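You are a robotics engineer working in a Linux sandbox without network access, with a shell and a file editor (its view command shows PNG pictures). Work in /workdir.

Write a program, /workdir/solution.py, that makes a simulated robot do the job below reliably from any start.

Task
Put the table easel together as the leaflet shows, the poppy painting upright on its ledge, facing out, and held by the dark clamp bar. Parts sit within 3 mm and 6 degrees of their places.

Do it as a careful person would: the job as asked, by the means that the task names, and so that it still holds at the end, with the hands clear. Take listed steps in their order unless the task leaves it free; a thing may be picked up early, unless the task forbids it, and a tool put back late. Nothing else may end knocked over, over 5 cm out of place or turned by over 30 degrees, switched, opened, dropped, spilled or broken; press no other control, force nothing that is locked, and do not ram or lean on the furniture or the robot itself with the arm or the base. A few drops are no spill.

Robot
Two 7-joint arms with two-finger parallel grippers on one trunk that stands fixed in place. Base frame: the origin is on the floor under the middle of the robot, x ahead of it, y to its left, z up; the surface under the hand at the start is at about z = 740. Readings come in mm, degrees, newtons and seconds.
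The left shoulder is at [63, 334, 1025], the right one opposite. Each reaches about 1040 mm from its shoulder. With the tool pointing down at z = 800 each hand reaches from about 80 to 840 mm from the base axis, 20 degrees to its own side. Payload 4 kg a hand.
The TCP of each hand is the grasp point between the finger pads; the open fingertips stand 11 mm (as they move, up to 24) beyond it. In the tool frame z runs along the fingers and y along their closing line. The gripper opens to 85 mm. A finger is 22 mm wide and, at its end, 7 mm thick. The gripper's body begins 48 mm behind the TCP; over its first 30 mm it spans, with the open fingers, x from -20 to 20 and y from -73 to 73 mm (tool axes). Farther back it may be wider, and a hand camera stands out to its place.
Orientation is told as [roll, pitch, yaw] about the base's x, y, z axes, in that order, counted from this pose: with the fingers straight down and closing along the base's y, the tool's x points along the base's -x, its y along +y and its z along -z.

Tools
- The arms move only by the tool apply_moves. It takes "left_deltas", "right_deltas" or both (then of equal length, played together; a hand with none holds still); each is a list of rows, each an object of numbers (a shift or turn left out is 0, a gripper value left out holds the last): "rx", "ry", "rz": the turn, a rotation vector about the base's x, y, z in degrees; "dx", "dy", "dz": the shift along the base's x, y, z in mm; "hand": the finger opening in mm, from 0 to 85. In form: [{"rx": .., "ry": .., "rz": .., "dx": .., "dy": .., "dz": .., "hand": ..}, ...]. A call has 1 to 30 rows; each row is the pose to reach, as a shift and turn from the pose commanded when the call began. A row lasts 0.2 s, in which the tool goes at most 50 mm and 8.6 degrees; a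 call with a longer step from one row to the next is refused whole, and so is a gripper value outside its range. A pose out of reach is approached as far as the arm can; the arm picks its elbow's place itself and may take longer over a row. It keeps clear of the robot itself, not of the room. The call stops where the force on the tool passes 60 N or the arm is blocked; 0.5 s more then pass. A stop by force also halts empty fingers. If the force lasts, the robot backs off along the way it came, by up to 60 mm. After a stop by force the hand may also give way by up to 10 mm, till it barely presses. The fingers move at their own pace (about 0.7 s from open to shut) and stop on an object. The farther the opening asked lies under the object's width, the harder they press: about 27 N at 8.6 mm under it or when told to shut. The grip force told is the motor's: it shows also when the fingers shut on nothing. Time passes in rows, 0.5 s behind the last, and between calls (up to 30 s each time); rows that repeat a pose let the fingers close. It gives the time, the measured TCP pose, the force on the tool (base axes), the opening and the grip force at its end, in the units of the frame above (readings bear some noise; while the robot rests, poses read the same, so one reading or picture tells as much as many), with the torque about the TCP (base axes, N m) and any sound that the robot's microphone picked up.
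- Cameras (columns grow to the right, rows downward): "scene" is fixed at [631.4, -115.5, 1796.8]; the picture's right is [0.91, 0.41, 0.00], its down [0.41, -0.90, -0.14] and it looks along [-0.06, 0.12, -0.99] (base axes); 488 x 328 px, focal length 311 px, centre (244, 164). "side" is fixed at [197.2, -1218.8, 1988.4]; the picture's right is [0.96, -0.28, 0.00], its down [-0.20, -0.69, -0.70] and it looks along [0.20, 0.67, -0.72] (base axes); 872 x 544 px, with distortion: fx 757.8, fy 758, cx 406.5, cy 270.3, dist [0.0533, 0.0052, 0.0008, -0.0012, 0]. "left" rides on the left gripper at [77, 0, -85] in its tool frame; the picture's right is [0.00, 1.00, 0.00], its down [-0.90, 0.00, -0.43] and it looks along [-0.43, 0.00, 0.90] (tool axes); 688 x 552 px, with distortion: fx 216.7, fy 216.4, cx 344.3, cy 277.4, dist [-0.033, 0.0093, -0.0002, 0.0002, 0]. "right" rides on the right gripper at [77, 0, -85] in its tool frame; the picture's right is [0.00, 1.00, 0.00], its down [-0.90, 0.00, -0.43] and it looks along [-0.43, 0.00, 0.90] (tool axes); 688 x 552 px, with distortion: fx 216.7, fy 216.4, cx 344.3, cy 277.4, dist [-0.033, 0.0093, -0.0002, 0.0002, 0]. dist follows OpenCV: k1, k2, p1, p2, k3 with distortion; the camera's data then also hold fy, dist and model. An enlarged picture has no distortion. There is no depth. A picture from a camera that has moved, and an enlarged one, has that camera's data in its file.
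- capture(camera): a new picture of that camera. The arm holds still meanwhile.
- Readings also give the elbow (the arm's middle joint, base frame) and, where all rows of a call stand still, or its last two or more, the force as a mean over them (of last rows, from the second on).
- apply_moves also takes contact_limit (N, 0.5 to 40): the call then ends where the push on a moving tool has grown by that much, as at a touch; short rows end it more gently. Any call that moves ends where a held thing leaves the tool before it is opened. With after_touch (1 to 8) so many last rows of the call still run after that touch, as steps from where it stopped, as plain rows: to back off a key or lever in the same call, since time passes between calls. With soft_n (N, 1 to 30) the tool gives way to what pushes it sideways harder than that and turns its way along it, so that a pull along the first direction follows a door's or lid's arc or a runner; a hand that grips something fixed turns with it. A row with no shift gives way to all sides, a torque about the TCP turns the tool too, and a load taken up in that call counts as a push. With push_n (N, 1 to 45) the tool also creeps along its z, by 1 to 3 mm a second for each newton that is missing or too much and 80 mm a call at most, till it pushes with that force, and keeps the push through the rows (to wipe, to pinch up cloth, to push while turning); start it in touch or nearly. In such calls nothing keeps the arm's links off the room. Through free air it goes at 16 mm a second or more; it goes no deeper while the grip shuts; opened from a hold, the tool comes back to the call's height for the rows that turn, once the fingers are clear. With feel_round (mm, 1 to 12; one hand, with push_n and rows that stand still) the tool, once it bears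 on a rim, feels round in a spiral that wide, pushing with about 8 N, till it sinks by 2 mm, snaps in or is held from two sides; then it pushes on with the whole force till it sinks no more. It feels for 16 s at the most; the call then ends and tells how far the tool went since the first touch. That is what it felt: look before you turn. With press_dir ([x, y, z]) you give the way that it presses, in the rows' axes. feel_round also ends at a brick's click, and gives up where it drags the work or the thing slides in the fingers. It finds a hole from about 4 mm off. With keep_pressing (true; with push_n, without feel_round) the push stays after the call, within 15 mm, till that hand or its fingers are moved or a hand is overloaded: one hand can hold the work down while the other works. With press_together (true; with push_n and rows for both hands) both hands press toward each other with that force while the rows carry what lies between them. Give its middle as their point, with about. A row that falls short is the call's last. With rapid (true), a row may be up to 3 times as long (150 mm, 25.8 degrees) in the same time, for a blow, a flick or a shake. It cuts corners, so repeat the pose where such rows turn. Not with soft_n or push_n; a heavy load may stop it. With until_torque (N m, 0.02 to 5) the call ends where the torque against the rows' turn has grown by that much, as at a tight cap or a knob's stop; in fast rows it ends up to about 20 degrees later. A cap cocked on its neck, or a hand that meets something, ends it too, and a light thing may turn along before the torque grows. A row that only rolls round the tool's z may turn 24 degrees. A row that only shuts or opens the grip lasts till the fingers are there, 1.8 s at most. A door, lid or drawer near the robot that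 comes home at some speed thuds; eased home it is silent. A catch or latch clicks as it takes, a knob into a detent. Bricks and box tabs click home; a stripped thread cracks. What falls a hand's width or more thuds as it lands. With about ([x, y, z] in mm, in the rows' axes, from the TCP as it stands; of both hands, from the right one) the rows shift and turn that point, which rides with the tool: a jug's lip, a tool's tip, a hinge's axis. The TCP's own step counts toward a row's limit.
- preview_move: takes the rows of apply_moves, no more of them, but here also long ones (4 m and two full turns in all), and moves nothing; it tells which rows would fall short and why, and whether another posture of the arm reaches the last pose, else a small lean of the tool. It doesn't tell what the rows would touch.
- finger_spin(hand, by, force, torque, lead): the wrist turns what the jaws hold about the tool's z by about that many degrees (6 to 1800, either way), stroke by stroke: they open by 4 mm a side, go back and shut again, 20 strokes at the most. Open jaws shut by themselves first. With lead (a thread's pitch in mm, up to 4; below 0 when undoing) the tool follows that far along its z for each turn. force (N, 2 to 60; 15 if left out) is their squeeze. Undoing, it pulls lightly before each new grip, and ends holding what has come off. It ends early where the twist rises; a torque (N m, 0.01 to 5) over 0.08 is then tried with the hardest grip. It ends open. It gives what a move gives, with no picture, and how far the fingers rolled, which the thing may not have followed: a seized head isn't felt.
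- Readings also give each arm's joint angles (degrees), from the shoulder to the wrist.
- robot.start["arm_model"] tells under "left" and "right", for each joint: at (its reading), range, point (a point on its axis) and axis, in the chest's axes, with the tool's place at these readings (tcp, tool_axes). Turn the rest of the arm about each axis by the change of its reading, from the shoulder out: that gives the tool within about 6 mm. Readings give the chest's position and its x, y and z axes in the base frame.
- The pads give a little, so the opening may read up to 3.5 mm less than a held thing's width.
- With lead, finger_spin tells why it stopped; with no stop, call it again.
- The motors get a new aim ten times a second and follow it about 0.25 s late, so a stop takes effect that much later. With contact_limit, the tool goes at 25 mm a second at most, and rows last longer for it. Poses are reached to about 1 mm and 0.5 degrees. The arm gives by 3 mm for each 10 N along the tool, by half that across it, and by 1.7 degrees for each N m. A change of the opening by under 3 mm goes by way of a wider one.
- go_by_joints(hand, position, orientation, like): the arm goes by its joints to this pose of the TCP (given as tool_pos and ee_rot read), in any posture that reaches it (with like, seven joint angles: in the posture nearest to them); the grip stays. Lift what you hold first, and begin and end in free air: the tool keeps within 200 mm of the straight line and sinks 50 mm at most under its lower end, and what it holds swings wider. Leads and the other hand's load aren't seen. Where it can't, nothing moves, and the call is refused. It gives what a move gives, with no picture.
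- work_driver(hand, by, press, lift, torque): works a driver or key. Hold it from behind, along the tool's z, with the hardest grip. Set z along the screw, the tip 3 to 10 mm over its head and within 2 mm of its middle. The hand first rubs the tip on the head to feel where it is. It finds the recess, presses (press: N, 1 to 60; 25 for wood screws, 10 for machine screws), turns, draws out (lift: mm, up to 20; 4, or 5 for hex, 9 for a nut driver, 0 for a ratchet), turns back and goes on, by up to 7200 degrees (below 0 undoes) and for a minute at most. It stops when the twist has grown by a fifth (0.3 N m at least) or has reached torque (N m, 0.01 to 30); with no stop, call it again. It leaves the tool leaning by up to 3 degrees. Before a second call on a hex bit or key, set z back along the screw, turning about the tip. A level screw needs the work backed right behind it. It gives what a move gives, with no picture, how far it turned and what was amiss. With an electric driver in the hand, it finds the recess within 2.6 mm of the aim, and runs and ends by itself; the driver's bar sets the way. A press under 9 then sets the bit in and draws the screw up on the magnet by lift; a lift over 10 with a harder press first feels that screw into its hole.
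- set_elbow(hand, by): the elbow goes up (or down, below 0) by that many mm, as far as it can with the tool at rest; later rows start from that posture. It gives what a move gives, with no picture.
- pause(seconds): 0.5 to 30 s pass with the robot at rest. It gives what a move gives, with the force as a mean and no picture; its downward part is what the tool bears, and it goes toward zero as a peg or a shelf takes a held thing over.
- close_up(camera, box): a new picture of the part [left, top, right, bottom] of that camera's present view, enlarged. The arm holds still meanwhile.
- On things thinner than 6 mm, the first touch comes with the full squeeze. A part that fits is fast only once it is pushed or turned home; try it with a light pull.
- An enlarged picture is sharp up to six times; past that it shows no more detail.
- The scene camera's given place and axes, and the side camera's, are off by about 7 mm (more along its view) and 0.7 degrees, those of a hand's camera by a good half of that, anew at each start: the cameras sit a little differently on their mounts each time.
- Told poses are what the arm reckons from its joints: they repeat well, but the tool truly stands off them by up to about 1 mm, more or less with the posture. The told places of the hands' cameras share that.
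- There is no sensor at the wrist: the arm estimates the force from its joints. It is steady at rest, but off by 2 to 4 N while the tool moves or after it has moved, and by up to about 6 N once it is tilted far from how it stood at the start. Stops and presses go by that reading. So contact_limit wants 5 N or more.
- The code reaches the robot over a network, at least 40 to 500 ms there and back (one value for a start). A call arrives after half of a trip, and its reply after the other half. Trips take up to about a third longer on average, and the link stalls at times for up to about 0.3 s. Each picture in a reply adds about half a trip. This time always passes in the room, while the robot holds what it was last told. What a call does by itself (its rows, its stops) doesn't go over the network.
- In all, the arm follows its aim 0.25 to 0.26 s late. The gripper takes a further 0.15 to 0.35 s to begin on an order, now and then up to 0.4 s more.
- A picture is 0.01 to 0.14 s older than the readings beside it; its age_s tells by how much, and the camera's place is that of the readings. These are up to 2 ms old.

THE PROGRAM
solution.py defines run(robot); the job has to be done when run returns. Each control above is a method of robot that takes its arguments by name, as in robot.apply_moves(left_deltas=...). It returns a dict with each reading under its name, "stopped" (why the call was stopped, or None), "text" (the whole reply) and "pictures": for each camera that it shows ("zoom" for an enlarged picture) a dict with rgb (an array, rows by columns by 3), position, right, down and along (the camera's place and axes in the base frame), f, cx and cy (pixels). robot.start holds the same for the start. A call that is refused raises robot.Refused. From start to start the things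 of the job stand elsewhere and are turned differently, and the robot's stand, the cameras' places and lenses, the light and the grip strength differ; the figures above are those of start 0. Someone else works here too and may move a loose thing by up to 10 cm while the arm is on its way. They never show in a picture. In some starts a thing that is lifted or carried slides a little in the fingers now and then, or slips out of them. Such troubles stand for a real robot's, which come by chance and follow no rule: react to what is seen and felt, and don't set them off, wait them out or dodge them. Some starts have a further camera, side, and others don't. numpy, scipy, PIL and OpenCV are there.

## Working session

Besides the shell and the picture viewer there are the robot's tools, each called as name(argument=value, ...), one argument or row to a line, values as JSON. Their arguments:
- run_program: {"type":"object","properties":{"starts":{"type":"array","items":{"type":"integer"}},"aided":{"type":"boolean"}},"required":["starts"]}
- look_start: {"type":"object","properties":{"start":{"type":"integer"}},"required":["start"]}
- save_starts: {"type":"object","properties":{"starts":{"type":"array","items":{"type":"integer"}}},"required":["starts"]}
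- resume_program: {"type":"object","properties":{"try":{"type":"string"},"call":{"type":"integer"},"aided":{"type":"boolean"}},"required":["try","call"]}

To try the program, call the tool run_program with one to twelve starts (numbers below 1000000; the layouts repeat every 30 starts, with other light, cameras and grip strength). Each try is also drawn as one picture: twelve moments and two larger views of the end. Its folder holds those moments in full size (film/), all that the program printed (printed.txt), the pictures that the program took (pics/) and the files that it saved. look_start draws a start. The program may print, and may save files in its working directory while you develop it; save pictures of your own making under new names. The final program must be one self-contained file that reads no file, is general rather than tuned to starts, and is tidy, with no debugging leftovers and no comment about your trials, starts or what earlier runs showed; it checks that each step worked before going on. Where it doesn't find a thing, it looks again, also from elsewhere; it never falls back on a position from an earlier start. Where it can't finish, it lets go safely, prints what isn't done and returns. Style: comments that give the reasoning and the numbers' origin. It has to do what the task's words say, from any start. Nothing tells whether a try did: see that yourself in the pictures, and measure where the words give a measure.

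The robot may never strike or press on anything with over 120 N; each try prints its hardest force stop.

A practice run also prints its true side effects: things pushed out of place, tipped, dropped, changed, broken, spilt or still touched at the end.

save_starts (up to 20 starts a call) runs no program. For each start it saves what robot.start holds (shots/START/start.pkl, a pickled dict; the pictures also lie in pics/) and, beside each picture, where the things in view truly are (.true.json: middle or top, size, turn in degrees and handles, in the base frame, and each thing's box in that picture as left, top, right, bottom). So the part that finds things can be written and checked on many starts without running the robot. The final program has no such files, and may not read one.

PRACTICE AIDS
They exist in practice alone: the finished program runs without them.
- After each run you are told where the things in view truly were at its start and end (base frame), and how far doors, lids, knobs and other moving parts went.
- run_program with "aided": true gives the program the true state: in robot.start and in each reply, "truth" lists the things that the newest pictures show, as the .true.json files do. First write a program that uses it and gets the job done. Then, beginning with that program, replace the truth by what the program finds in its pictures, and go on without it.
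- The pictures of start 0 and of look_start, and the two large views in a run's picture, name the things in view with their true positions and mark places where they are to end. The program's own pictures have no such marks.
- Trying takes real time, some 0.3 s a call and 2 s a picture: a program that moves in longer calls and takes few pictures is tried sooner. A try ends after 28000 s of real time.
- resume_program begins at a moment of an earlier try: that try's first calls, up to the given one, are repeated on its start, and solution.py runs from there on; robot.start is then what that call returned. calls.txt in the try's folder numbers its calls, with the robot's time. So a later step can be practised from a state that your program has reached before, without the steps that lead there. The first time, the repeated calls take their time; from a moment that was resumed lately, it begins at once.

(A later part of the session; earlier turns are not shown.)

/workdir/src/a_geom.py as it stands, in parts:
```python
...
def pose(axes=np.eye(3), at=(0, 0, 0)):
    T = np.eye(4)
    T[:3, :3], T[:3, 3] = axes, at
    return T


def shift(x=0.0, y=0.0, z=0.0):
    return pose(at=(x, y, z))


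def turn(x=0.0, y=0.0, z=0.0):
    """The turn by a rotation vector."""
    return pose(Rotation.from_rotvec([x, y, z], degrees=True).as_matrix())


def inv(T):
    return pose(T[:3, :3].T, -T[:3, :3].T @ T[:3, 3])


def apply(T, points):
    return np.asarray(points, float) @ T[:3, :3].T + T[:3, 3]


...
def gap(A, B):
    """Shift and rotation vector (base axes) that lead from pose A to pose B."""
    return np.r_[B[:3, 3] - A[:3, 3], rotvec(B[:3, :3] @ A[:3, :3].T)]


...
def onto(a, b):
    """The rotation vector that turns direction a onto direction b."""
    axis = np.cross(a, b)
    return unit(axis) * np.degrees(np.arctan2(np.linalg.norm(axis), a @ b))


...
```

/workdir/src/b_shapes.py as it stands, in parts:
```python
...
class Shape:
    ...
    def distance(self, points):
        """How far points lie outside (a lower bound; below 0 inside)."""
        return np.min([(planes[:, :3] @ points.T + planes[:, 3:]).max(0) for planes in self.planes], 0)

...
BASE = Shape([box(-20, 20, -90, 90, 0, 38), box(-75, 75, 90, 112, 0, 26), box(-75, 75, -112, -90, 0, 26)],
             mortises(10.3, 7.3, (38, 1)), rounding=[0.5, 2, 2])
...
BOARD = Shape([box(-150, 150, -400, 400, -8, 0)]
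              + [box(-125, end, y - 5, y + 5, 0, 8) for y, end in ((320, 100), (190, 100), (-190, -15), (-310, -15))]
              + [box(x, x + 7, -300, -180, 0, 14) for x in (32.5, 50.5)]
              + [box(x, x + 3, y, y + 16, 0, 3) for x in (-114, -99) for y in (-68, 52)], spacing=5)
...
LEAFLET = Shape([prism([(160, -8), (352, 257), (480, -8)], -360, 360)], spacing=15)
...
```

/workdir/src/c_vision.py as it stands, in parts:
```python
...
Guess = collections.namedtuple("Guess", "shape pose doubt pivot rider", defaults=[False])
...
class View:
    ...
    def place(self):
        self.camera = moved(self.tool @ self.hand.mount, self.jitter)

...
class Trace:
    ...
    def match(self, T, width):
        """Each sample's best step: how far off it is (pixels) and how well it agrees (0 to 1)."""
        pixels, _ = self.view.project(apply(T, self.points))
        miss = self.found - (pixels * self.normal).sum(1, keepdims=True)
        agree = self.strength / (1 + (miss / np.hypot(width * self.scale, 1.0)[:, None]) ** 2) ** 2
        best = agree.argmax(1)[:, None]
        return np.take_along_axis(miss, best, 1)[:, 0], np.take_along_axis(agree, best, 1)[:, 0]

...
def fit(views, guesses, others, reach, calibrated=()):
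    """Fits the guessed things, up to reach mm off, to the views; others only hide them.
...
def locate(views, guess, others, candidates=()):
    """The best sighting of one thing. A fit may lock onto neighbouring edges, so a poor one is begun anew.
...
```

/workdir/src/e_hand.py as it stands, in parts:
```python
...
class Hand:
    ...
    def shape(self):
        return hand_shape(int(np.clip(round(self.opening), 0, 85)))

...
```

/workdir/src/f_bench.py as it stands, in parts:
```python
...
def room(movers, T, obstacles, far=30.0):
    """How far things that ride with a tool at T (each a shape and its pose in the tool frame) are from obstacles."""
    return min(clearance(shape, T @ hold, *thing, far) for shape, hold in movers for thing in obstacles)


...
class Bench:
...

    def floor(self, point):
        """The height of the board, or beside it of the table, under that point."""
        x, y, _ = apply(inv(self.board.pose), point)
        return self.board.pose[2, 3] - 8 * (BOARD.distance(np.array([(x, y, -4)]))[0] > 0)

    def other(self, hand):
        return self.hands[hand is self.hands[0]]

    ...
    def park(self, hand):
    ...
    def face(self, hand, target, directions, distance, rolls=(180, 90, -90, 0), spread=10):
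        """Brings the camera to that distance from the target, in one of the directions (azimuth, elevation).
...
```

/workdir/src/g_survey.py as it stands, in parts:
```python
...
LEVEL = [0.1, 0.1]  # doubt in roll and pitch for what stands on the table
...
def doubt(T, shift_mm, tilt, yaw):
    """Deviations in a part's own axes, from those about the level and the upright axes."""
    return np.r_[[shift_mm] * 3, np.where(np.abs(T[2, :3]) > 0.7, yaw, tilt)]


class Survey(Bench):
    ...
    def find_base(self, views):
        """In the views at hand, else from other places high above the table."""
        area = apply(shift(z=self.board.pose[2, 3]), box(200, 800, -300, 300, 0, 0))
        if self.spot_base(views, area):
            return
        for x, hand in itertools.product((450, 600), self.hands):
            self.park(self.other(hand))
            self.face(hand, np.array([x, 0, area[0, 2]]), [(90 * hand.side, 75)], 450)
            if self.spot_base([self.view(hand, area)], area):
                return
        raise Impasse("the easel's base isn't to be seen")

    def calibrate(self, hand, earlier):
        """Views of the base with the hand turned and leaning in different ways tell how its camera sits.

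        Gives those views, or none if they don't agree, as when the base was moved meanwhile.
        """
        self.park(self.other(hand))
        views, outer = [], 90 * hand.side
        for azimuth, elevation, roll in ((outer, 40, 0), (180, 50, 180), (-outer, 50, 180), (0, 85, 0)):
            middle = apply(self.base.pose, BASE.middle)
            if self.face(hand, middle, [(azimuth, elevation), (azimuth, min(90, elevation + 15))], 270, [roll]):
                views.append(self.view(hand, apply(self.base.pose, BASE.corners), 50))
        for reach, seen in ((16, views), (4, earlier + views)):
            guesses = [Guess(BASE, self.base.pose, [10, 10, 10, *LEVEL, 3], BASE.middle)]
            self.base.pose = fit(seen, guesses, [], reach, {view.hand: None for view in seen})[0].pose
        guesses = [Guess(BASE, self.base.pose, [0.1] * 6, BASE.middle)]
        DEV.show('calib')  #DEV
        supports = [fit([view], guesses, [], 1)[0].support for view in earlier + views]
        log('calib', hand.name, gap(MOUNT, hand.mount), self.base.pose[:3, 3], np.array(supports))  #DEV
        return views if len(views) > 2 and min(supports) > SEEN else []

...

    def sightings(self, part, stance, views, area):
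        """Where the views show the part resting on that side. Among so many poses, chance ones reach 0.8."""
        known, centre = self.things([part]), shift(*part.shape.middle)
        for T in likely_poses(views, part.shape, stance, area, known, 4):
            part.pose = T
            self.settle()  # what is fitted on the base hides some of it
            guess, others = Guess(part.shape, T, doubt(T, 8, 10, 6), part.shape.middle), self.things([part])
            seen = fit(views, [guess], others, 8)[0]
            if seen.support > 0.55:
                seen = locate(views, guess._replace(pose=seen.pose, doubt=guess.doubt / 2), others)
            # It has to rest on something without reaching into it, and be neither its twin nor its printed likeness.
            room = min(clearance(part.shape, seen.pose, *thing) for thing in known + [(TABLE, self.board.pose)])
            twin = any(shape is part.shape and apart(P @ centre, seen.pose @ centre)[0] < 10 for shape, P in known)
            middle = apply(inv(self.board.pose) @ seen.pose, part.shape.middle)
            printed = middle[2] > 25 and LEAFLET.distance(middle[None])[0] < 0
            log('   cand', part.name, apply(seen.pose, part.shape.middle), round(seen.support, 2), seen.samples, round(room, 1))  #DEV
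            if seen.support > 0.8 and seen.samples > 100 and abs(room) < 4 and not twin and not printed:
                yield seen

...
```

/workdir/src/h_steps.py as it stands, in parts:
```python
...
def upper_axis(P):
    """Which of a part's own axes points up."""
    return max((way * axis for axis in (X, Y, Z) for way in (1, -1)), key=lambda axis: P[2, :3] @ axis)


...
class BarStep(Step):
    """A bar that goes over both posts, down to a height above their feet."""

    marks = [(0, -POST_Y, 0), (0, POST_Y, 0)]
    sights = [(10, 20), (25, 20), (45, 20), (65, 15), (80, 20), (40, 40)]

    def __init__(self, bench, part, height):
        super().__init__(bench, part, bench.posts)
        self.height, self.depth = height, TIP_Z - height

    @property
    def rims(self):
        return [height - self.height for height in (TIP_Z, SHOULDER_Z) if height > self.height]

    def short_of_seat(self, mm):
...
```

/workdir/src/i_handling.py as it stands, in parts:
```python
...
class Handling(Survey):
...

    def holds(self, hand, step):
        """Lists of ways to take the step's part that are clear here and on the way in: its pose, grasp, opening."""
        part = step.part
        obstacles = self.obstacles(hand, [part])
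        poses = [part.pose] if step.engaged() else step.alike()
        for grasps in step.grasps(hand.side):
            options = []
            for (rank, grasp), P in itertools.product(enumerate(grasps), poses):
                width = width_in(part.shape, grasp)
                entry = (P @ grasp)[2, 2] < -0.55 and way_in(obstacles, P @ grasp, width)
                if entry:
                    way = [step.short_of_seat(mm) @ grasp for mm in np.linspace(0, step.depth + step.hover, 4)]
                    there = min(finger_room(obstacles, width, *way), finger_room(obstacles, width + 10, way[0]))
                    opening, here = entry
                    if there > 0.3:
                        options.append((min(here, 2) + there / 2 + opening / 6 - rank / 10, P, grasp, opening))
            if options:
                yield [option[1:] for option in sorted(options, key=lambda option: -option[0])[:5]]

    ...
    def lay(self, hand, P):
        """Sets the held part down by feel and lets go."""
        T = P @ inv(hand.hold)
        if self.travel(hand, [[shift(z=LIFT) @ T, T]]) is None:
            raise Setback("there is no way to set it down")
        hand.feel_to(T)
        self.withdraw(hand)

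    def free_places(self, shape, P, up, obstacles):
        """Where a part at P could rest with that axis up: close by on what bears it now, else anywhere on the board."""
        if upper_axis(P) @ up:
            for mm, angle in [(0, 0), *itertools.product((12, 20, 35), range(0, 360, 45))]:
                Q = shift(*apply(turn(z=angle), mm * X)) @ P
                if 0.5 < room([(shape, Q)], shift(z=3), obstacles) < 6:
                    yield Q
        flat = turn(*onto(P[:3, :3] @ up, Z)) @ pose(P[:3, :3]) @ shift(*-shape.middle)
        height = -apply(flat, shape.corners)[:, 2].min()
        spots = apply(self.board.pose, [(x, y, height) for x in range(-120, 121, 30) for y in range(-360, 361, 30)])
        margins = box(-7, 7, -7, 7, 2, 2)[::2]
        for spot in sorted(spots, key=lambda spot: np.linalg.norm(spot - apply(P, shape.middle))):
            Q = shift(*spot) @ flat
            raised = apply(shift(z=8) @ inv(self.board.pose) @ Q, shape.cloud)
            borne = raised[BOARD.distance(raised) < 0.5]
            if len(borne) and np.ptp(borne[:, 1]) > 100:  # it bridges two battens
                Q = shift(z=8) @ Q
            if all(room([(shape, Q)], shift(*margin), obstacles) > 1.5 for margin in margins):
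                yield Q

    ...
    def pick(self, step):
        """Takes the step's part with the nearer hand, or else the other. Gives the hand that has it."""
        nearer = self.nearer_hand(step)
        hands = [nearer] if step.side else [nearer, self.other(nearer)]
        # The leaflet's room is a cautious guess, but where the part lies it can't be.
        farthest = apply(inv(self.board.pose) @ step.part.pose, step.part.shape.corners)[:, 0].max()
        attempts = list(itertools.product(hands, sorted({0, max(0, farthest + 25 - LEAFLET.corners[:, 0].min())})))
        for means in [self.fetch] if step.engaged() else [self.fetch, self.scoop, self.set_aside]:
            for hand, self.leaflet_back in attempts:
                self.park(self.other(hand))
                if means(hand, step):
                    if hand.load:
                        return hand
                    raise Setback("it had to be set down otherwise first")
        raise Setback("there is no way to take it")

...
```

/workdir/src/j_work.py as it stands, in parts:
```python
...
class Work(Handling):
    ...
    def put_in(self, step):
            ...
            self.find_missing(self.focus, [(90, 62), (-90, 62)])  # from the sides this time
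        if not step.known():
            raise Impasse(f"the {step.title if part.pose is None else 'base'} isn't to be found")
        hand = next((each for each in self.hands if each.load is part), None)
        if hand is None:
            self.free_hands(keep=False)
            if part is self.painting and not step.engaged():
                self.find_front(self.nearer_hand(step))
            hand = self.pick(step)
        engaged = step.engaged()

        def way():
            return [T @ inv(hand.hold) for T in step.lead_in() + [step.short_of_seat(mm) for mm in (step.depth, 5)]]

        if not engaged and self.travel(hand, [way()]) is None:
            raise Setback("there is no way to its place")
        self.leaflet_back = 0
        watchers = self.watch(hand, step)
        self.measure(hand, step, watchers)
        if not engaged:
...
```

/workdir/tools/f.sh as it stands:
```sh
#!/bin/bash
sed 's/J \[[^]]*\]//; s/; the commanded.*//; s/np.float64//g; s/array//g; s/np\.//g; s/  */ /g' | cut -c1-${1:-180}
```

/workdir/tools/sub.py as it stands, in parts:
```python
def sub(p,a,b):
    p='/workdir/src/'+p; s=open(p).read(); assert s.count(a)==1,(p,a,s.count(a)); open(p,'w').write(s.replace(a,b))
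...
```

View /workdir/v/r_054_scene.png

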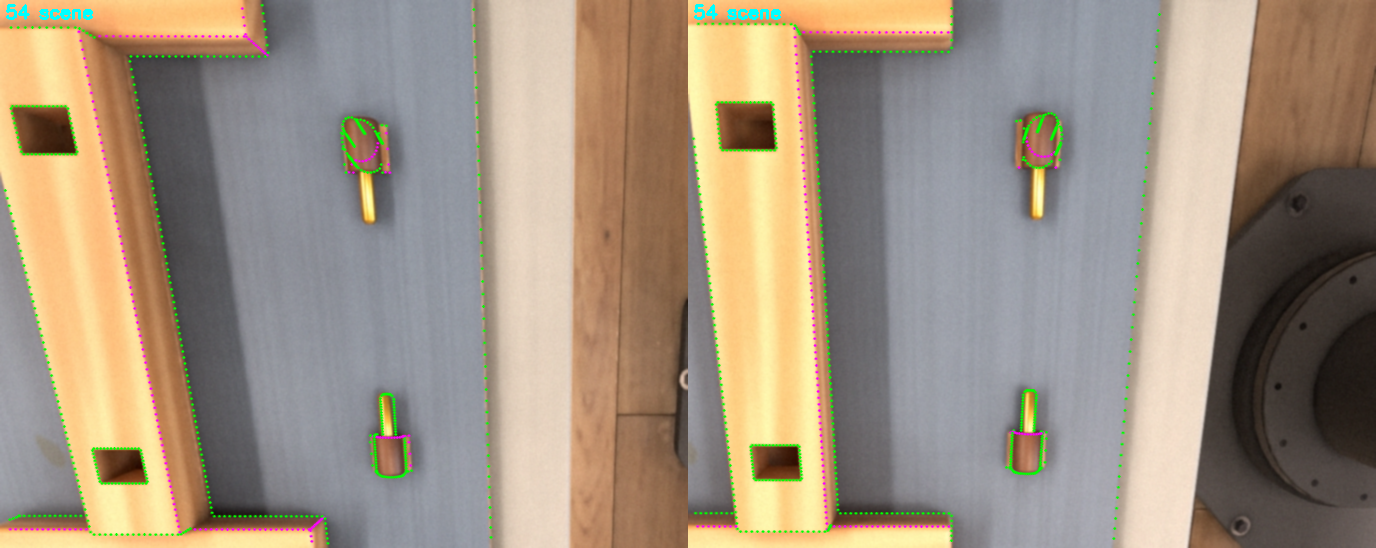

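```bash
cd /workdir && cat tools/sub.py && cp -r src src_bak034 && cat > /tmp/e1.py <<'E'
exec(open('/workdir/tools/sub.py').read())
sub('src/g_survey.py','''            if self.face(hand, middle, [(azimuth, elevation), (azimuth, min(90, elevation + 15))], 270, [roll]):
                views.append(self.view(hand, apply(self.base.pose, BASE.corners), 50))
        for reach, seen in ((16, views), (4, earlier + views)):
            guesses = [Guess(BASE, self.base.pose, [10, 10, 10, *LEVEL, 3], BASE.middle)]
            self.base.pose = fit(seen, guesses, [], reach, {view.hand: None for view in seen})[0].pose
''','''            if self.face(hand, middle, [(azimuth, min(90, elevation + more)) for more in (0, 15, 30)], 270, [roll]):
                views.append(self.view(hand, apply(self.base.pose, BASE.corners), 50))
        # Each view is first brought onto the base by itself: in the joint fit it might catch the wrong edges.
        rough = Guess(BASE, self.base.pose, [10, 10, 10, 1, 1, 3], BASE.middle)
        for view, seen in [(view, locate([view], rough, [])) for view in views]:
            view.jitter = gap(view.camera, rough.pose @ inv(seen.pose) @ view.camera)
            view.place()
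        guesses, hands = [rough._replace(doubt=[10, 10, 10, *LEVEL, 3])], self.hands[:1 + bool(earlier)]
        self.base.pose = fit(earlier + views, guesses, [], 4, hands)[0].pose
''')
sub('src/g_survey.py','''    def sightings(self, part, stance, views, area):''','''    def at_rest(self, shape, T):
        """Puts right what views from above tell poorly: a part doesn't sink in, and one that is all but level is level."""
        middle = shift(*apply(T, shape.middle))
        level = middle @ turn(*onto(T[:3, :3] @ upper_axis(T), Z)) @ inv(middle) @ T
        if np.abs(apply(level, shape.corners) - apply(T, shape.corners))[:, 2].max() < 3:  # on a batten it is 4 mm
            T = level
        return shift(z=max(0, *(self.floor(corner) - corner[2] for corner in apply(T, shape.corners)))) @ T

    def sightings(self, part, stance, views, area):''')
sub('src/g_survey.py','''                seen = locate(views, guess._replace(pose=seen.pose, doubt=guess.doubt / 2), others)
''','''                seen = locate(views, guess._replace(pose=seen.pose, doubt=guess.doubt / 2), others)
                T = self.at_rest(part.shape, seen.pose)
                seen = fit(views, [guess._replace(pose=T, doubt=doubt(T, 0.5, 0.7, 2))], others, 2)[0]
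''')
sub('src/i_handling.py','''        """Where a part at P could rest with that axis up: close by on what bears it now, else anywhere on the board."""
        if upper_axis(P) @ up:
            for mm, angle in [(0, 0), *itertools.product((12, 20, 35), range(0, 360, 45))]:
                Q = shift(*apply(turn(z=angle), mm * X)) @ P
                if 0.5 < room([(shape, Q)], shift(z=3), obstacles) < 6:
                    yield Q
''','''        """Where on the board a part at P could rest with that axis up, at best close by on what bears it now."""
        if upper_axis(P) @ up:
            for mm, angle in [(0, 0), *itertools.product((12, 20, 35), range(0, 360, 45))]:
                Q = shift(*apply(turn(z=angle), mm * X)) @ P
                if self.over_board(apply(Q, shape.middle)) and 0.5 < room([(shape, Q)], shift(z=3), obstacles) < 6:
                    yield Q
''')
sub('src/f_bench.py','''    def floor(self, point):
        """The height of the board, or beside it of the table, under that point."""
        x, y, _ = apply(inv(self.board.pose), point)
        return self.board.pose[2, 3] - 8 * (BOARD.distance(np.array([(x, y, -4)]))[0] > 0)
''','''    def over_board(self, point):
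        return (np.abs(apply(inv(self.board.pose), point)[:2]) < BOARD.corners[:, :2].max(0)).all()

    def floor(self, point):
        """The height of the board, or beside it of the table, under that point."""
        return self.board.pose[2, 3] - (0 if self.over_board(point) else 8)
''')
E
python3 /tmp/e1.py; cat > /tmp/p_survey.py <<'E'
_s0=Work.survey
def _stop(w):
    _s0(w); raise SystemExit('surveyed')
Work.survey=_stop
E
for s in 26 24; do (PATCH=/tmp/p_survey.py OMP_NUM_THREADS=1 python3 tools/replay.py 034_start$s 2>&1 | grep "calib\|found\|differs\|Error\|cpu" | tools/f.sh 200 > /tmp/o$s.txt) & done; wait; cat /tmp/o26.txt /tmp/o24.txt; grep calib runs/034_start24/dev.txt | tools/f.sh
```

```text
def sub(p,a,b):
    p='/workdir/src/'+p; s=open(p).read(); assert s.count(a)==1,(p,a,s.count(a)); open(p,'w').write(s.replace(a,b))
def span(p,a,z,b):
    s=open('/workdir/src/'+p).read(); i=s.index(a); sub(p,s[i:s.index(z,i)],b)
calib right [-2.27 -9.4 5.95 -0.27 0.29 0.26] [577.93 68.28 753. ] [0.4 0.99 1. ]
calib right [-2.57 -8.5 4.23 -0.23 0.47 0.75] [577.97 67.55 755.24] [0.47 0.99 0.99]
calib right [-3.16 -7.96 5.1 -0.01 0.64 0.45] [578.09 68.13 754.16] [0.5 1. 0.99]
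cpu 15 real 14
calib right [ 0.99 -2.08 -2.59 0.07 0.11 -0.03] [575.41 -84.3 747.68] [0.9 0.96 0.95 0.98]
calib left [-1.79 3.34 1.89 -0.09 0.18 -0.22] [574.99 -84.77 748.11] [0.89 0.96 0.95 0.98 0.99 0.99 0.99]
found ledge [542.29 169.9 770.73] [0.07 0.02 0. ] (0.96, 903) err [ 0.29 -0.1 0.73]
found post [ 470.31 -338.74 763.49] [ 0.66 126.73 -127.21] (0.97, 485) err [0.31 0.26 0.49]
found post [469.57 168.91 763.63] [-89.96 0.1 0.1 ] (0.93, 485) err [-0.43 -0.09 0.63]
found painting [ 615.2 -324.86 808.92] [ 0. -0.14 -179.95] (0.98, 396) err [0.2 0.14 0.92]
found clamp bar [688.95 192.92 757.86] [ 8.62 7.03 -94.03] (1.0, 543) err [ 0.95 -0.08 -1.14]
found top rail [ 654.16 -299.68 755.62] [ 1.09 -7.96 4.77] (1.0, 159) err [1.16 0.32 0.62]
found peg [465.18 -32.62 751.4 ] [-0.46 -2.16 -1.35] (0.97, 148) err [ 0.18 1.38 -3.6 ]
found peg [ 464.52 -144.94 764.93] [ -2.34 -133.61 120.42] (0.88, 171) err [-0.48 -8.94 9.93]
CHECKPOINT 54 cpu 72
cpu 73 real 72
calib right [ 0.99 -2.08 -2.59 0.07 0.11 -0.03] [575.41 -84.3 747.68] [0.9 0.96 0.95 0.98]
calib left [-1.79 3.34 1.89 -0.09 0.18 -0.22] [574.99 -84.77 748.11] [0.89 0.96 0.95 0.98 0.99 0.99 0.99]Traceback (most recent call last):
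  File "/tmp/e1.py", line 2, in <module>
    sub('src/g_survey.py','''            if self.face(hand, middle, [(azimuth, elevation), (azimuth, min(90, elevation + 15))], 270, [roll]):
    ~~~^^^^^^^^^^^^^^^^^^^^^^^^^^^^^^^^^^^^^^^^^^^^^^^^^^^^^^^^^^^^^^^^^^^^^^^^^^^^^^^^^^^^^^^^^^^^^^^^^^^^^^^^^^^^^^^^^^^^^^^^^^^^^^^^^^^^^^
                    views.append(self.view(hand, apply(self.base.pose, BASE.corners), 50))
                    ^^^^^^^^^^^^^^^^^^^^^^^^^^^^^^^^^^^^^^^^^^^^^^^^^^^^^^^^^^^^^^^^^^^^^^
    ...<11 lines>...
            self.base.pose = fit(earlier + views, guesses, [], 4, hands)[0].pose
            ^^^^^^^^^^^^^^^^^^^^^^^^^^^^^^^^^^^^^^^^^^^^^^^^^^^^^^^^^^^^^^^^^^^^
    ''')
    ^^^^
  File "<string>", line 2, in sub
FileNotFoundError: [Errno 2] No such file or directory: '/workdir/src/src/g_survey.py'
```

```bash
cd /workdir && n=$(grep -n "INSPECT painting" runs/034_start27/dev.txt | head -1| cut -d: -f1); tail -n +$n runs/034_start27/dev.txt | tools/f.sh 170 | grep -v "moved\|cand\|review" | awk '/peck/{p++} !(p>1 && p<11 && /#/)' | head -90
```

```text
INSPECT painting 290 (([ 0.85, 0.57, 0.98, -0.11, 0.02, 0.03]), True_)
CHECKPOINT 290 cpu 134
 #292 t=576.7 r apply [440.5, -405.2, 1089.5] [0.1, -0.5, 90.3] F [-0.1, 0.0, -1.0] o 20.0 0.1 
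 #293 t=578.8 r apply [440.5, -404.7, 1089.4] [-0.1, -0.1, 90.3] F [-1.6, 1.9, -0.1] o 85.2 0.1 
 #295 t=583.2 l apply [680.7, 239.3, 833.8] [-11.1, -11.3, -165.4] F [0.2, -0.2, 1.0] o 58.4 0.0 
grasp clamp bar 1 2 0
pick clamp bar [685.28 254.96 759.5 ] [ 7.4 8.6 -77.73] (1.0, 277) err [ 0.28 -0.04 0.5 ]
 #297 t=585.0 l apply [676.8, 241.1, 822.4] [-10.7, -11.4, -165.9] F [-0.1, -0.8, -1.1] o 58.4 0.1 
 #298 t=588.0 l apply [666.0, 246.8, 779.3] [-10.7, -11.4, -165.9] F [0.5, 0.3, 0.5] o 58.4 0.0 {'contact_limit': 10}
 #299 t=589.9 l apply [666.5, 246.8, 779.8] [-10.7, -11.4, -165.9] F [-1.0, 1.5, 1.2] o 44.0 44.4 
 #300 t=592.3 l apply [666.3, 246.8, 824.2] [-10.6, -11.6, -165.9] F [0.0, -0.5, -0.6] o 44.0 44.5 
 #302 t=599.6 l apply [557.5, -49.3, 1084.5] [-0.1, -12.4, -89.7] F [-0.2, -0.9, -1.0] o 44.0 44.1 
 #303 t=601.1 l apply [566.3, -55.3, 1068.1] [-0.2, -12.2, -89.2] F [0.9, -1.4, 0.2] o 44.0 43.8 
 #305 t=609.0 r apply [510.7, -205.9, 1026.1] [31.7, 1.0, -47.3] F [-0.9, -1.7, -0.6] o 85.2 0.0 
 #306 t=610.6 r apply [511.7, -203.1, 1025.1] [32.1, -0.5, -45.0] F [0.3, -2.2, -0.2] o 85.2 0.0 
 rel [-2.42 -1.92 86.15 -3.63 -0.02 -0.31]
 #310 t=614.5 l apply [569.0, -55.8, 1043.6] [-0.2, -8.7, -88.7] F [-0.2, 0.2, -0.1] o 44.0 43.8 
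 rel [ 0.14 -0.65 61.89 0.02 0.43 0.35]
 #314 t=618.2 l apply [567.8, -55.1, 1033.2] [0.3, -8.5, -89.2] F [2.4, 0.1, 1.1] o 44.0 44.5 
 peck 0 [0. 0. 0.] [-0.13 0.16 -5.38 0.23 -0.06 -0.15]
 #315 t=619.5 l apply [568.2, -55.0, 1024.1] [0.3, -8.5, -89.2] F [-0.7, -1.2, -0.1] o 44.0 44.1 {'contact_limit': 10}
 #316 t=621.7 l apply [568.4, -55.6, 1020.0] [0.4, -9.8, -88.8] F [0.4, 2.6, 5.6] o 44.0 44.3 
 peck 0 [0. 0. 0.] [ 0.21 -0.95 -1.03 -1.07 -0.19 0.29]
 peck 1 [0. 0. 0.] [-0.04 -0.21 -0.53 -0.68 0.12 -0.26]
 rel [-0.85 1.21 42.74 0.07 0.23 -0.88]
 peck 2 [0. 0. 0.] [ 0.4 -0.94 -0.32 -0.22 -0.18 0.16]
 peck 3 [ 0.01 -0.45 -0. ] [ 0.5 -0.44 -0.12 -0.22 -0.18 0.16]
 peck 4 [-0.01 0.45 0. ] [-0.2 0.16 -0.22 -0.22 -0.18 0.16]
 peck 5 [0.45 0.01 0. ] [ 0.98 -0.5 -0.22 -0.22 -0.18 -0.34]
 peck 6 [-0.45 -0.01 -0. ] [-0.39 0.1 0.44 0.27 0.04 0.13]
 rel [-1.05 1.4 43.01 0.89 0.53 0.4 ]
 peck 7 [ 0.46 -0.44 -0. ] [ 0.45 -0.44 0.09 -0.09 0.1 0.13]
 peck 8 [-0.46 0.44 0. ] [-0.61 0.11 0.04 0.01 0. 0.15]
 peck 9 [0.44 0.46 0. ] [ 0.3 0.82 -0.31 -0.09 0.1 -0.27]
 #341 t=657.8 l apply [568.8, -54.3, 1023.9] [-0.4, -7.6, -88.3] F [0.0, 0.2, -3.5] o 44.0 44.0 
 #342 t=659.9 l apply [568.6, -55.8, 1021.0] [0.0, -8.4, -88.4] F [-1.1, 0.5, 5.1] o 44.0 44.3 
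 peck 10 [-0.44 -0.46 -0. ] [-0.17 -0.29 0.26 0.11 0.11 -0.37]
 #343 t=661.3 l apply [567.8, -55.2, 1023.9] [-0.4, -7.6, -88.3] F [0.2, -1.0, -1.2] o 44.0 43.7 
The clamp bar: it catches on an edge.
 #344 t=664.1 l apply [568.8, -55.5, 1067.6] [-0.4, -7.7, -88.3] F [0.2, -1.0, -0.7] o 44.0 43.8 
 #346 t=670.1 l apply [438.2, 404.4, 1088.3] [-0.2, -0.2, -89.9] F [-0.4, 0.5, -0.4] o 44.0 44.4 
 #348 t=677.5 r apply [450.3, -251.0, 952.7] [-41.8, 0.3, 170.6] F [0.7, -1.0, 0.5] o 85.2 0.1 
 #351 t=685.0 r apply [325.7, 15.3, 952.9] [42.3, -0.2, -119.9] F [-1.0, 0.2, -0.9] o 85.2 0.0 
CHECK [('left post', True_, True, 0.2, 1.1), ('right post', True_, True, 0.0, 1.0), ('left peg', None, True, 0.2, 1.4), ('right peg', None, True, 0.0, 1.0), ('ledge', Tru
poppies 0.3198213672277568 69.17400644468313
 #354 t=691.7 r apply [485.7, -111.3, 1056.4] [0.2, -0.1, -89.5] F [-1.4, -1.0, -1.5] o 85.2 0.2 
 #357 t=694.9 r apply [596.5, -111.6, 1063.8] [0.2, -0.1, -89.5] F [-0.8, -0.7, -0.3] o 85.2 0.0 
board [570.99 -34.21 748.67] 0.95 561
posture change left 1.9596300730240708 [-31.64 11.63 -25.31 86.75 4.98 82.73 -83.85]
 #359 t=699.5 l go_by [437.8, 405.3, 1088.7] [0.0, -0.2, -89.9] F [-0.7, -1.4, -1.3] o 44.0 43.9 
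posture change left 1.9873059142220664 [-15.22 10.19 -4.66 87.3 0.82 82.53 -79.48]
 #360 t=701.4 l go_by [437.7, 405.2, 1088.4] [0.0, -0.2, -89.8] F [-0.1, -0.2, 0.4] o 44.0 44.5 
posture change left 2.07082839480037 [-42.1 13.5 -39.41 86.42 8.58 83.14 -87.56]
 #361 t=703.8 l go_by [437.6, 405.4, 1088.2] [-0.3, 0.1, -89.9] F [0.8, 0.5, -0.6] o 44.0 43.8 
The clamp bar: there is no way to its place.
 #363 t=708.0 r apply [440.6, -404.7, 1089.5] [0.1, -0.2, -134.6] F [0.0, 0.8, 0.0] o 85.2 0.0 
posture change left 1.6952733221011673 [-27.12 11.1 -19.51 86.89 3.71 82.64 7.47]
 #364 t=713.7 l go_by [437.8, 405.0, 1088.2] [-0.1, -0.3, -179.7] F [-0.6, -0.3, -0.2] o 44.0 44.7 
posture change left 1.7085070267654001 [-20.81 10.54 -11.58 87.1 2.12 82.57 9.14]
 #365 t=715.0 l go_by [437.9, 404.8, 1088.5] [-0.1, -0.2, -179.7] F [0.6, -0.2, 0.4] o 44.0 44.4 
posture change left 1.7701916967863727 [-40.75 13.2 -37.51 86.45 8.05 83.07 2.99]
 #366 t=717.0 l go_by [437.8, 404.5, 1088.6] [-0.1, -0.3, -179.7] F [-1.0, -0.3, -0.9] o 44.0 44.4 
The clamp bar: there is no way to set it down.
board [570.52 -34.21 748.67] 1.0 4
 #370 t=724.5 l apply [565.5, -54.7, 1068.8] [0.3, -8.3, -90.1] F [0.6, -0.5, -0.5] o 44.0 44.7 
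 #372 t=730.1 r apply [512.5, -203.3, 1025.0] [32.0, -0.3, -44.9] F [-0.9, -0.8, -0.7] o 85.2 0.2 
 rel [-2.43 0.03 85.92 -2.68 -0.3 -1.2 ]
 #376 t=734.8 l apply [568.5, -55.8, 1045.2] [0.2, -5.6, -89.2] F [-1.0, 0.3, -0.4] o 44.0 44.0 
 rel [ 0.34 0.88 62.62 0.12 0.14 -0.1 ]
 #380 t=738.5 l apply [567.0, -57.0, 1035.2] [0.2, -5.6, -88.7] F [0.6, -2.2, 0.5] o 44.0 44.4 
 peck 0 [0. 0. 0.] [-0.86 -0.2 -4.37 0.12 0.14 0.28]
 #381 t=739.9 l apply [567.7, -56.9, 1025.7] [0.2, -5.6, -88.7] F [0.4, 0.4, -1.5] o 44.0 44.8 {'contact_limit': 10}
 #382 t=742.1 l apply [567.4, -56.2, 1017.1] [0.2, -5.7, -89.2] F [0.5, -0.6, 0.3] o 44.0 44.3 
 peck 0 [0. 0. 0.] [-0.42 0.47 -4.51 0.02 0.13 -0.18]
 #383 t=744.6 l apply [567.6, -56.7, 982.9] [0.2, -5.7, -89.2] F [0.7, -1.5, 3.4] o 44.0 44.1 {'contact_limit': 10}
 #384 t=746.2 l apply [567.6, -57.0, 982.4] [0.3, -5.6, -89.2] F [-1.0, -1.7, 8.2] o 44.0 44.3 {'contact_limit': 8.0}
 #385 t=747.1 l apply [567.6, -56.5, 982.9] [0.2, -5.7, -89.2] F [0.5, -2.8, 0.9] o 44.0 44.1 
 rel [ 0.09 0.28 -0.02 -0.16 -0.41 0.38]
 #389 t=751.2 l apply [567.9, -56.6, 981.9] [0.6, -5.5, -89.2] F [0.4, 1.0, 0.3] o 54.0 0.0 
 #390 t=753.5 l apply [567.2, -50.9, 1042.0] [0.6, -5.5, -89.2] F [0.4, -0.4, -0.2] o 54.0 0.0 
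INSPECT clamp bar 392 (([-0.55, -0.04, -0.64, -0.11, 1.74, -0.02]), True_)
CHECKPOINT 392 cpu 152
 #394 t=759.9 l apply [438.1, 405.5, 1088.4] [0.0, 0.2, -90.4] F [0.5, -0.1, 1.4] o 54.0 0.1 
 #395 t=761.6 l apply [438.0, 405.5, 1088.5] [0.0, 0.2, -90.4] F [0.1, 0.3, 2.0] o 85.2 0.1 
 #397 t=768.5 r apply [532.6, -387.5, 838.7] [-0.5, 4.7, -89.2] F [-0.2, 1.5, 0.2] o 38.4 0.0 
grasp top rail 5 10 2
pick top rail [ 532.82 -381.8 760.2 ] [ -1.23 8.2 -179.26] (1.0, 208) err [0.82 0.2 0.2 ]
 #399 t=770.4 r apply [533.8, -387.4, 824.5] [-0.7, 5.2, -89.2] F [1.3, -0.1, 0.6] o 38.4 0.1 
 #400 t=773.2 r apply [532.8, -383.6, 779.5] [-0.7, 5.2, -89.1] F [-0.7, 0.5, 1.4] o 38.4 0.0 {'contact_limit': 10}
 #401 t=775.1 r apply [532.9, -383.7, 779.8] [-0.7, 5.2, -89.2] F [-0.8, 0.8, 1.1] o 24.0 44.3 
```

```bash
cd /workdir && sed -i "s#sub('src/#sub('#" /tmp/e1.py && python3 /tmp/e1.py; diff -rq src src_bak034; for s in 26 24; do (PATCH=/tmp/p_survey.py OMP_NUM_THREADS=1 python3 tools/replay.py 034_start$s 2>&1 | grep "calib\|found\|differs\|Error\|cpu" | tools/f.sh 200 > /tmp/o$s.txt) & done; wait; cat /tmp/o26.txt /tmp/o24.txt
cat > /tmp/pecks.py <<'E'
import glob,re,collections,sys
res=collections.defaultdict(list)
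for f in sorted(glob.glob('/workdir/runs/0*/dev.txt')):
    if f.split('/')[3][:3]<sys.argv[1]: continue
    title=None; cur=None
    for l in open(f):
        m=re.match(r'grasp ([a-z ]+) \d',l)
        if m: title=m[1].split()[-1] if m[1][:4] in('left','righ') else m[1]
        m=re.match(r'\s+peck (\d+)',l)
        if m:
            if m[1]=='0': res[title].append(0)
            res[title][-1]=int(m[1])
for k,v in res.items(): print(k,len(v),sorted(collections.Counter(v).items()))
E
python3 /tmp/pecks.py 031
```

```text
Files src/f_bench.py and src_bak034/f_bench.py differ
Files src/g_survey.py and src_bak034/g_survey.py differ
Files src/i_handling.py and src_bak034/i_handling.py differ
calib right [-7.4 -5.62 7.81 -0.28 0.48 0.23] [573.98 64.44 750.55] [0.93 0.99 1. ]
replay differs at 15: close_up / preview_move
cpu 7 real 6
replay differs at 12: go_by_joints / apply_moves
cpu 6 real 5
post 34 [(0, 28), (1, 3), (2, 1), (3, 1), (7, 1)]
peg 32 [(0, 32)]
ledge 30 [(0, 30)]
painting 15 [(0, 15)]
clamp bar 32 [(0, 31), (10, 1)]
top rail 13 [(0, 13)]
```

```bash
cd /workdir && cat > /tmp/e2.py <<'E'
exec(open('/workdir/tools/sub.py').read())
sub('g_survey.py','''            if self.face(hand, middle, [(azimuth, min(90, elevation + more)) for more in (0, 15, 30)], 270, [roll]):
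''','''            sights = [(azimuth, min(90, elevation + more)) for more in (0, 15, 30)]
            if self.face(hand, middle, sights[:2], 270, [roll]) or self.face(hand, middle, sights[2:], 270, [roll]):
''')
sub('h_steps.py','''    sights = [(10, 20), (25, 20), (45, 20), (65, 15), (80, 20), (40, 40)]
''','''    sights = [(10, 20), (25, 20), (45, 20), (65, 15), (80, 20), (40, 40)]
    asides = 0.7 * np.outer((0, 0, 0, 1, -1, 2, -2, 0.5, -0.5, 1.5, -1.5), (0, 1))  # fore and aft the posts taper
''')
sub('i_handling.py','''        # The leaflet's room is a cautious guess, but where the part lies it can't be.
        farthest = apply(inv(self.board.pose) @ step.part.pose, step.part.shape.corners)[:, 0].max()
        attempts = list(itertools.product(hands, sorted({0, max(0, farthest + 25 - LEAFLET.corners[:, 0].min())})))
''','''        attempts = list(itertools.product(hands, sorted({0, self.leeway(step.part.shape, step.part.pose)})))
''')
sub('i_handling.py','''    def holds(self, hand, step):''','''    def leeway(self, shape, P):
        """How much of the leaflet's room, which is a cautious guess, a part that lies at P shows to be free."""
        farthest = apply(inv(self.board.pose) @ P, shape.corners)[:, 0].max()
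        return max(0, farthest + 25 - LEAFLET.corners[:, 0].min())

    def holds(self, hand, step):''')
sub('j_work.py','''                    self.park(self.other(hand))
                    self.lay(hand, step.part.origin)
''','''                    self.park(self.other(hand))
                    self.leaflet_back = self.leeway(step.part.shape, step.part.origin)
                    self.lay(hand, step.part.origin)
''')
sub('j_work.py','''            hand = self.pick(step)
        engaged = step.engaged()
''','''            hand = self.pick(step)
        self.park(self.other(hand))
        engaged = step.engaged()
''')
E
python3 /tmp/e2.py; cat > /tmp/sv.sh <<'E'
#!/bin/bash
PATCH=/tmp/p_survey.py OMP_NUM_THREADS=1 python3 /workdir/tools/replay.py $1 2>&1 | grep "calib\|found\|differs\|Error\|cpu" | /workdir/tools/f.sh 200 > /tmp/o_$1.txt
E
chmod +x /tmp/sv.sh; echo 034_start24 034_start23 034_start28 034_start25 034_start16 034_start18 034_start29 034_start27| tr ' ' '\n' | xargs -P2 -n1 /tmp/sv.sh; for s in 24 23 28 25 16 18 29 27; do echo == $s; grep -v "ledge\|post\|painting\|^cpu" /tmp/o_034_start$s.txt;  grep "calib left" runs/034_start$s/dev.txt | tools/f.sh; done
```

```text
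== 24
calib right [ 0.86 -2.21 -2.55 0.03 0.13 -0.06] [575.39 -84.36 747.65] [0.89 0.96 0.95 0.97]
calib left [-1.78 3.35 1.9 -0.09 0.18 -0.22] [574.99 -84.77 748.1 ] [0.89 0.96 0.95 0.98 0.99 0.99 0.99]
found clamp bar [688.66 192.84 759.54] [ 8.43 7.4 -93.97] (1.0, 554) err [ 0.66 -0.16 0.54]
found top rail [ 653.9 -299.67 755.52] [ 0.4 0.2 -175.28] (0.89, 218) err [0.9 0.33 0.52]
found peg [465.17 -32.87 754.6 ] [-0.25 -0.03 -0.56] (0.98, 189) err [ 0.17 1.13 -0.4 ]
found peg [ 465.61 -135.94 754.49] [ -0.09 0.02 178.87] (0.86, 188) err [ 0.61 0.06 -0.51]
CHECKPOINT 54 cpu 80
calib left [-1.79 3.34 1.89 -0.09 0.18 -0.22] [574.99 -84.77 748.11] [0.89 0.96 0.95 0.98 0.99 0.99 0.99]
== 23
calib right [ 1.23 1.12 -2.41 -0.18 -0.18 -0.38] [524.58 116.37 746.94] [0.91 0.98 0.99]
calib left [-2.31 0.15 2.23 -0.11 0.21 0.18] [524.12 115.47 748.42] [0.91 0.98 0.99 1. 0.98 0.97 0.99]
found clamp bar [637.59 450.95 764.6 ] [ -1.19 -0.28 -136.98] (1.0, 544) err [-0.41 0.95 1.6 ]
found top rail [ 350.38 -148.68 747.86] [ 0.31 0.3 -3.24] (0.93, 423) err [-1.62 2.32 0.86]
found peg [412.91 168.05 755.32] [ 0.06 -0.04 0. ] (0.94, 189) err [-2.09 2.05 0.32]
found peg [413.42 64.81 755.14] [ -0.02 -0.1 179.66] (0.92, 189) err [-1.58 0.81 0.14]
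CHECKPOINT 50 cpu 59
calib left [-2.23 0.1 2.25 -0.12 0.2 0.16] [524.11 115.45 748.41] [0.91 0.98 0.99 1. 0.98 0.97 0.99]
== 28
replay differs at 12: close_up / preview_move
calib left [-0.14 -0.73 -0.73 0.1 -0.21 0.15] [475.2 15.34 747.57] [0.92 0.98 0.98 0.99 0.98 0.98]
== 25
replay differs at 12: close_up / preview_move
calib left [ 2.27 4.41 -5.23 0.08 -0.03 -0.29] [424.93 65.06 747.93] [0.92 0.99 0.98 0.99 0.99 0.96 0.99]
== 16
replay differs at 12: close_up / preview_move
calib left [ 3.28 2.16 -5.75 0.09 0.42 -0.63] [425.81 66.43 747.34] [0.92 0.99 0.98 0.99 0.99 0.93 0.99]
== 18
replay differs at 12: close_up / preview_move
calib left [-0.36 1.67 -3.39 0.07 0.12 0.45] [473.94 64.66 748.69] [0.91 0.98 0.99 0.98 0.97 0.94 0.98]
== 29
replay differs at 12: close_up / preview_move
calib left [-5.98 3.95 -1.22 -0.12 0.81 -0.19] [474. 15.31 749.09] [0.94 0.99 0.99 0.98 0.98 0.99]
== 27
replay differs at 12: close_up / preview_move
calib left [-0.67 -5.86 -4.26 -0.11 0.19 -0.46] [574.82 -34.46 748.67] [0.91 0.97 0.98 0.98 0.97 0.98]
```

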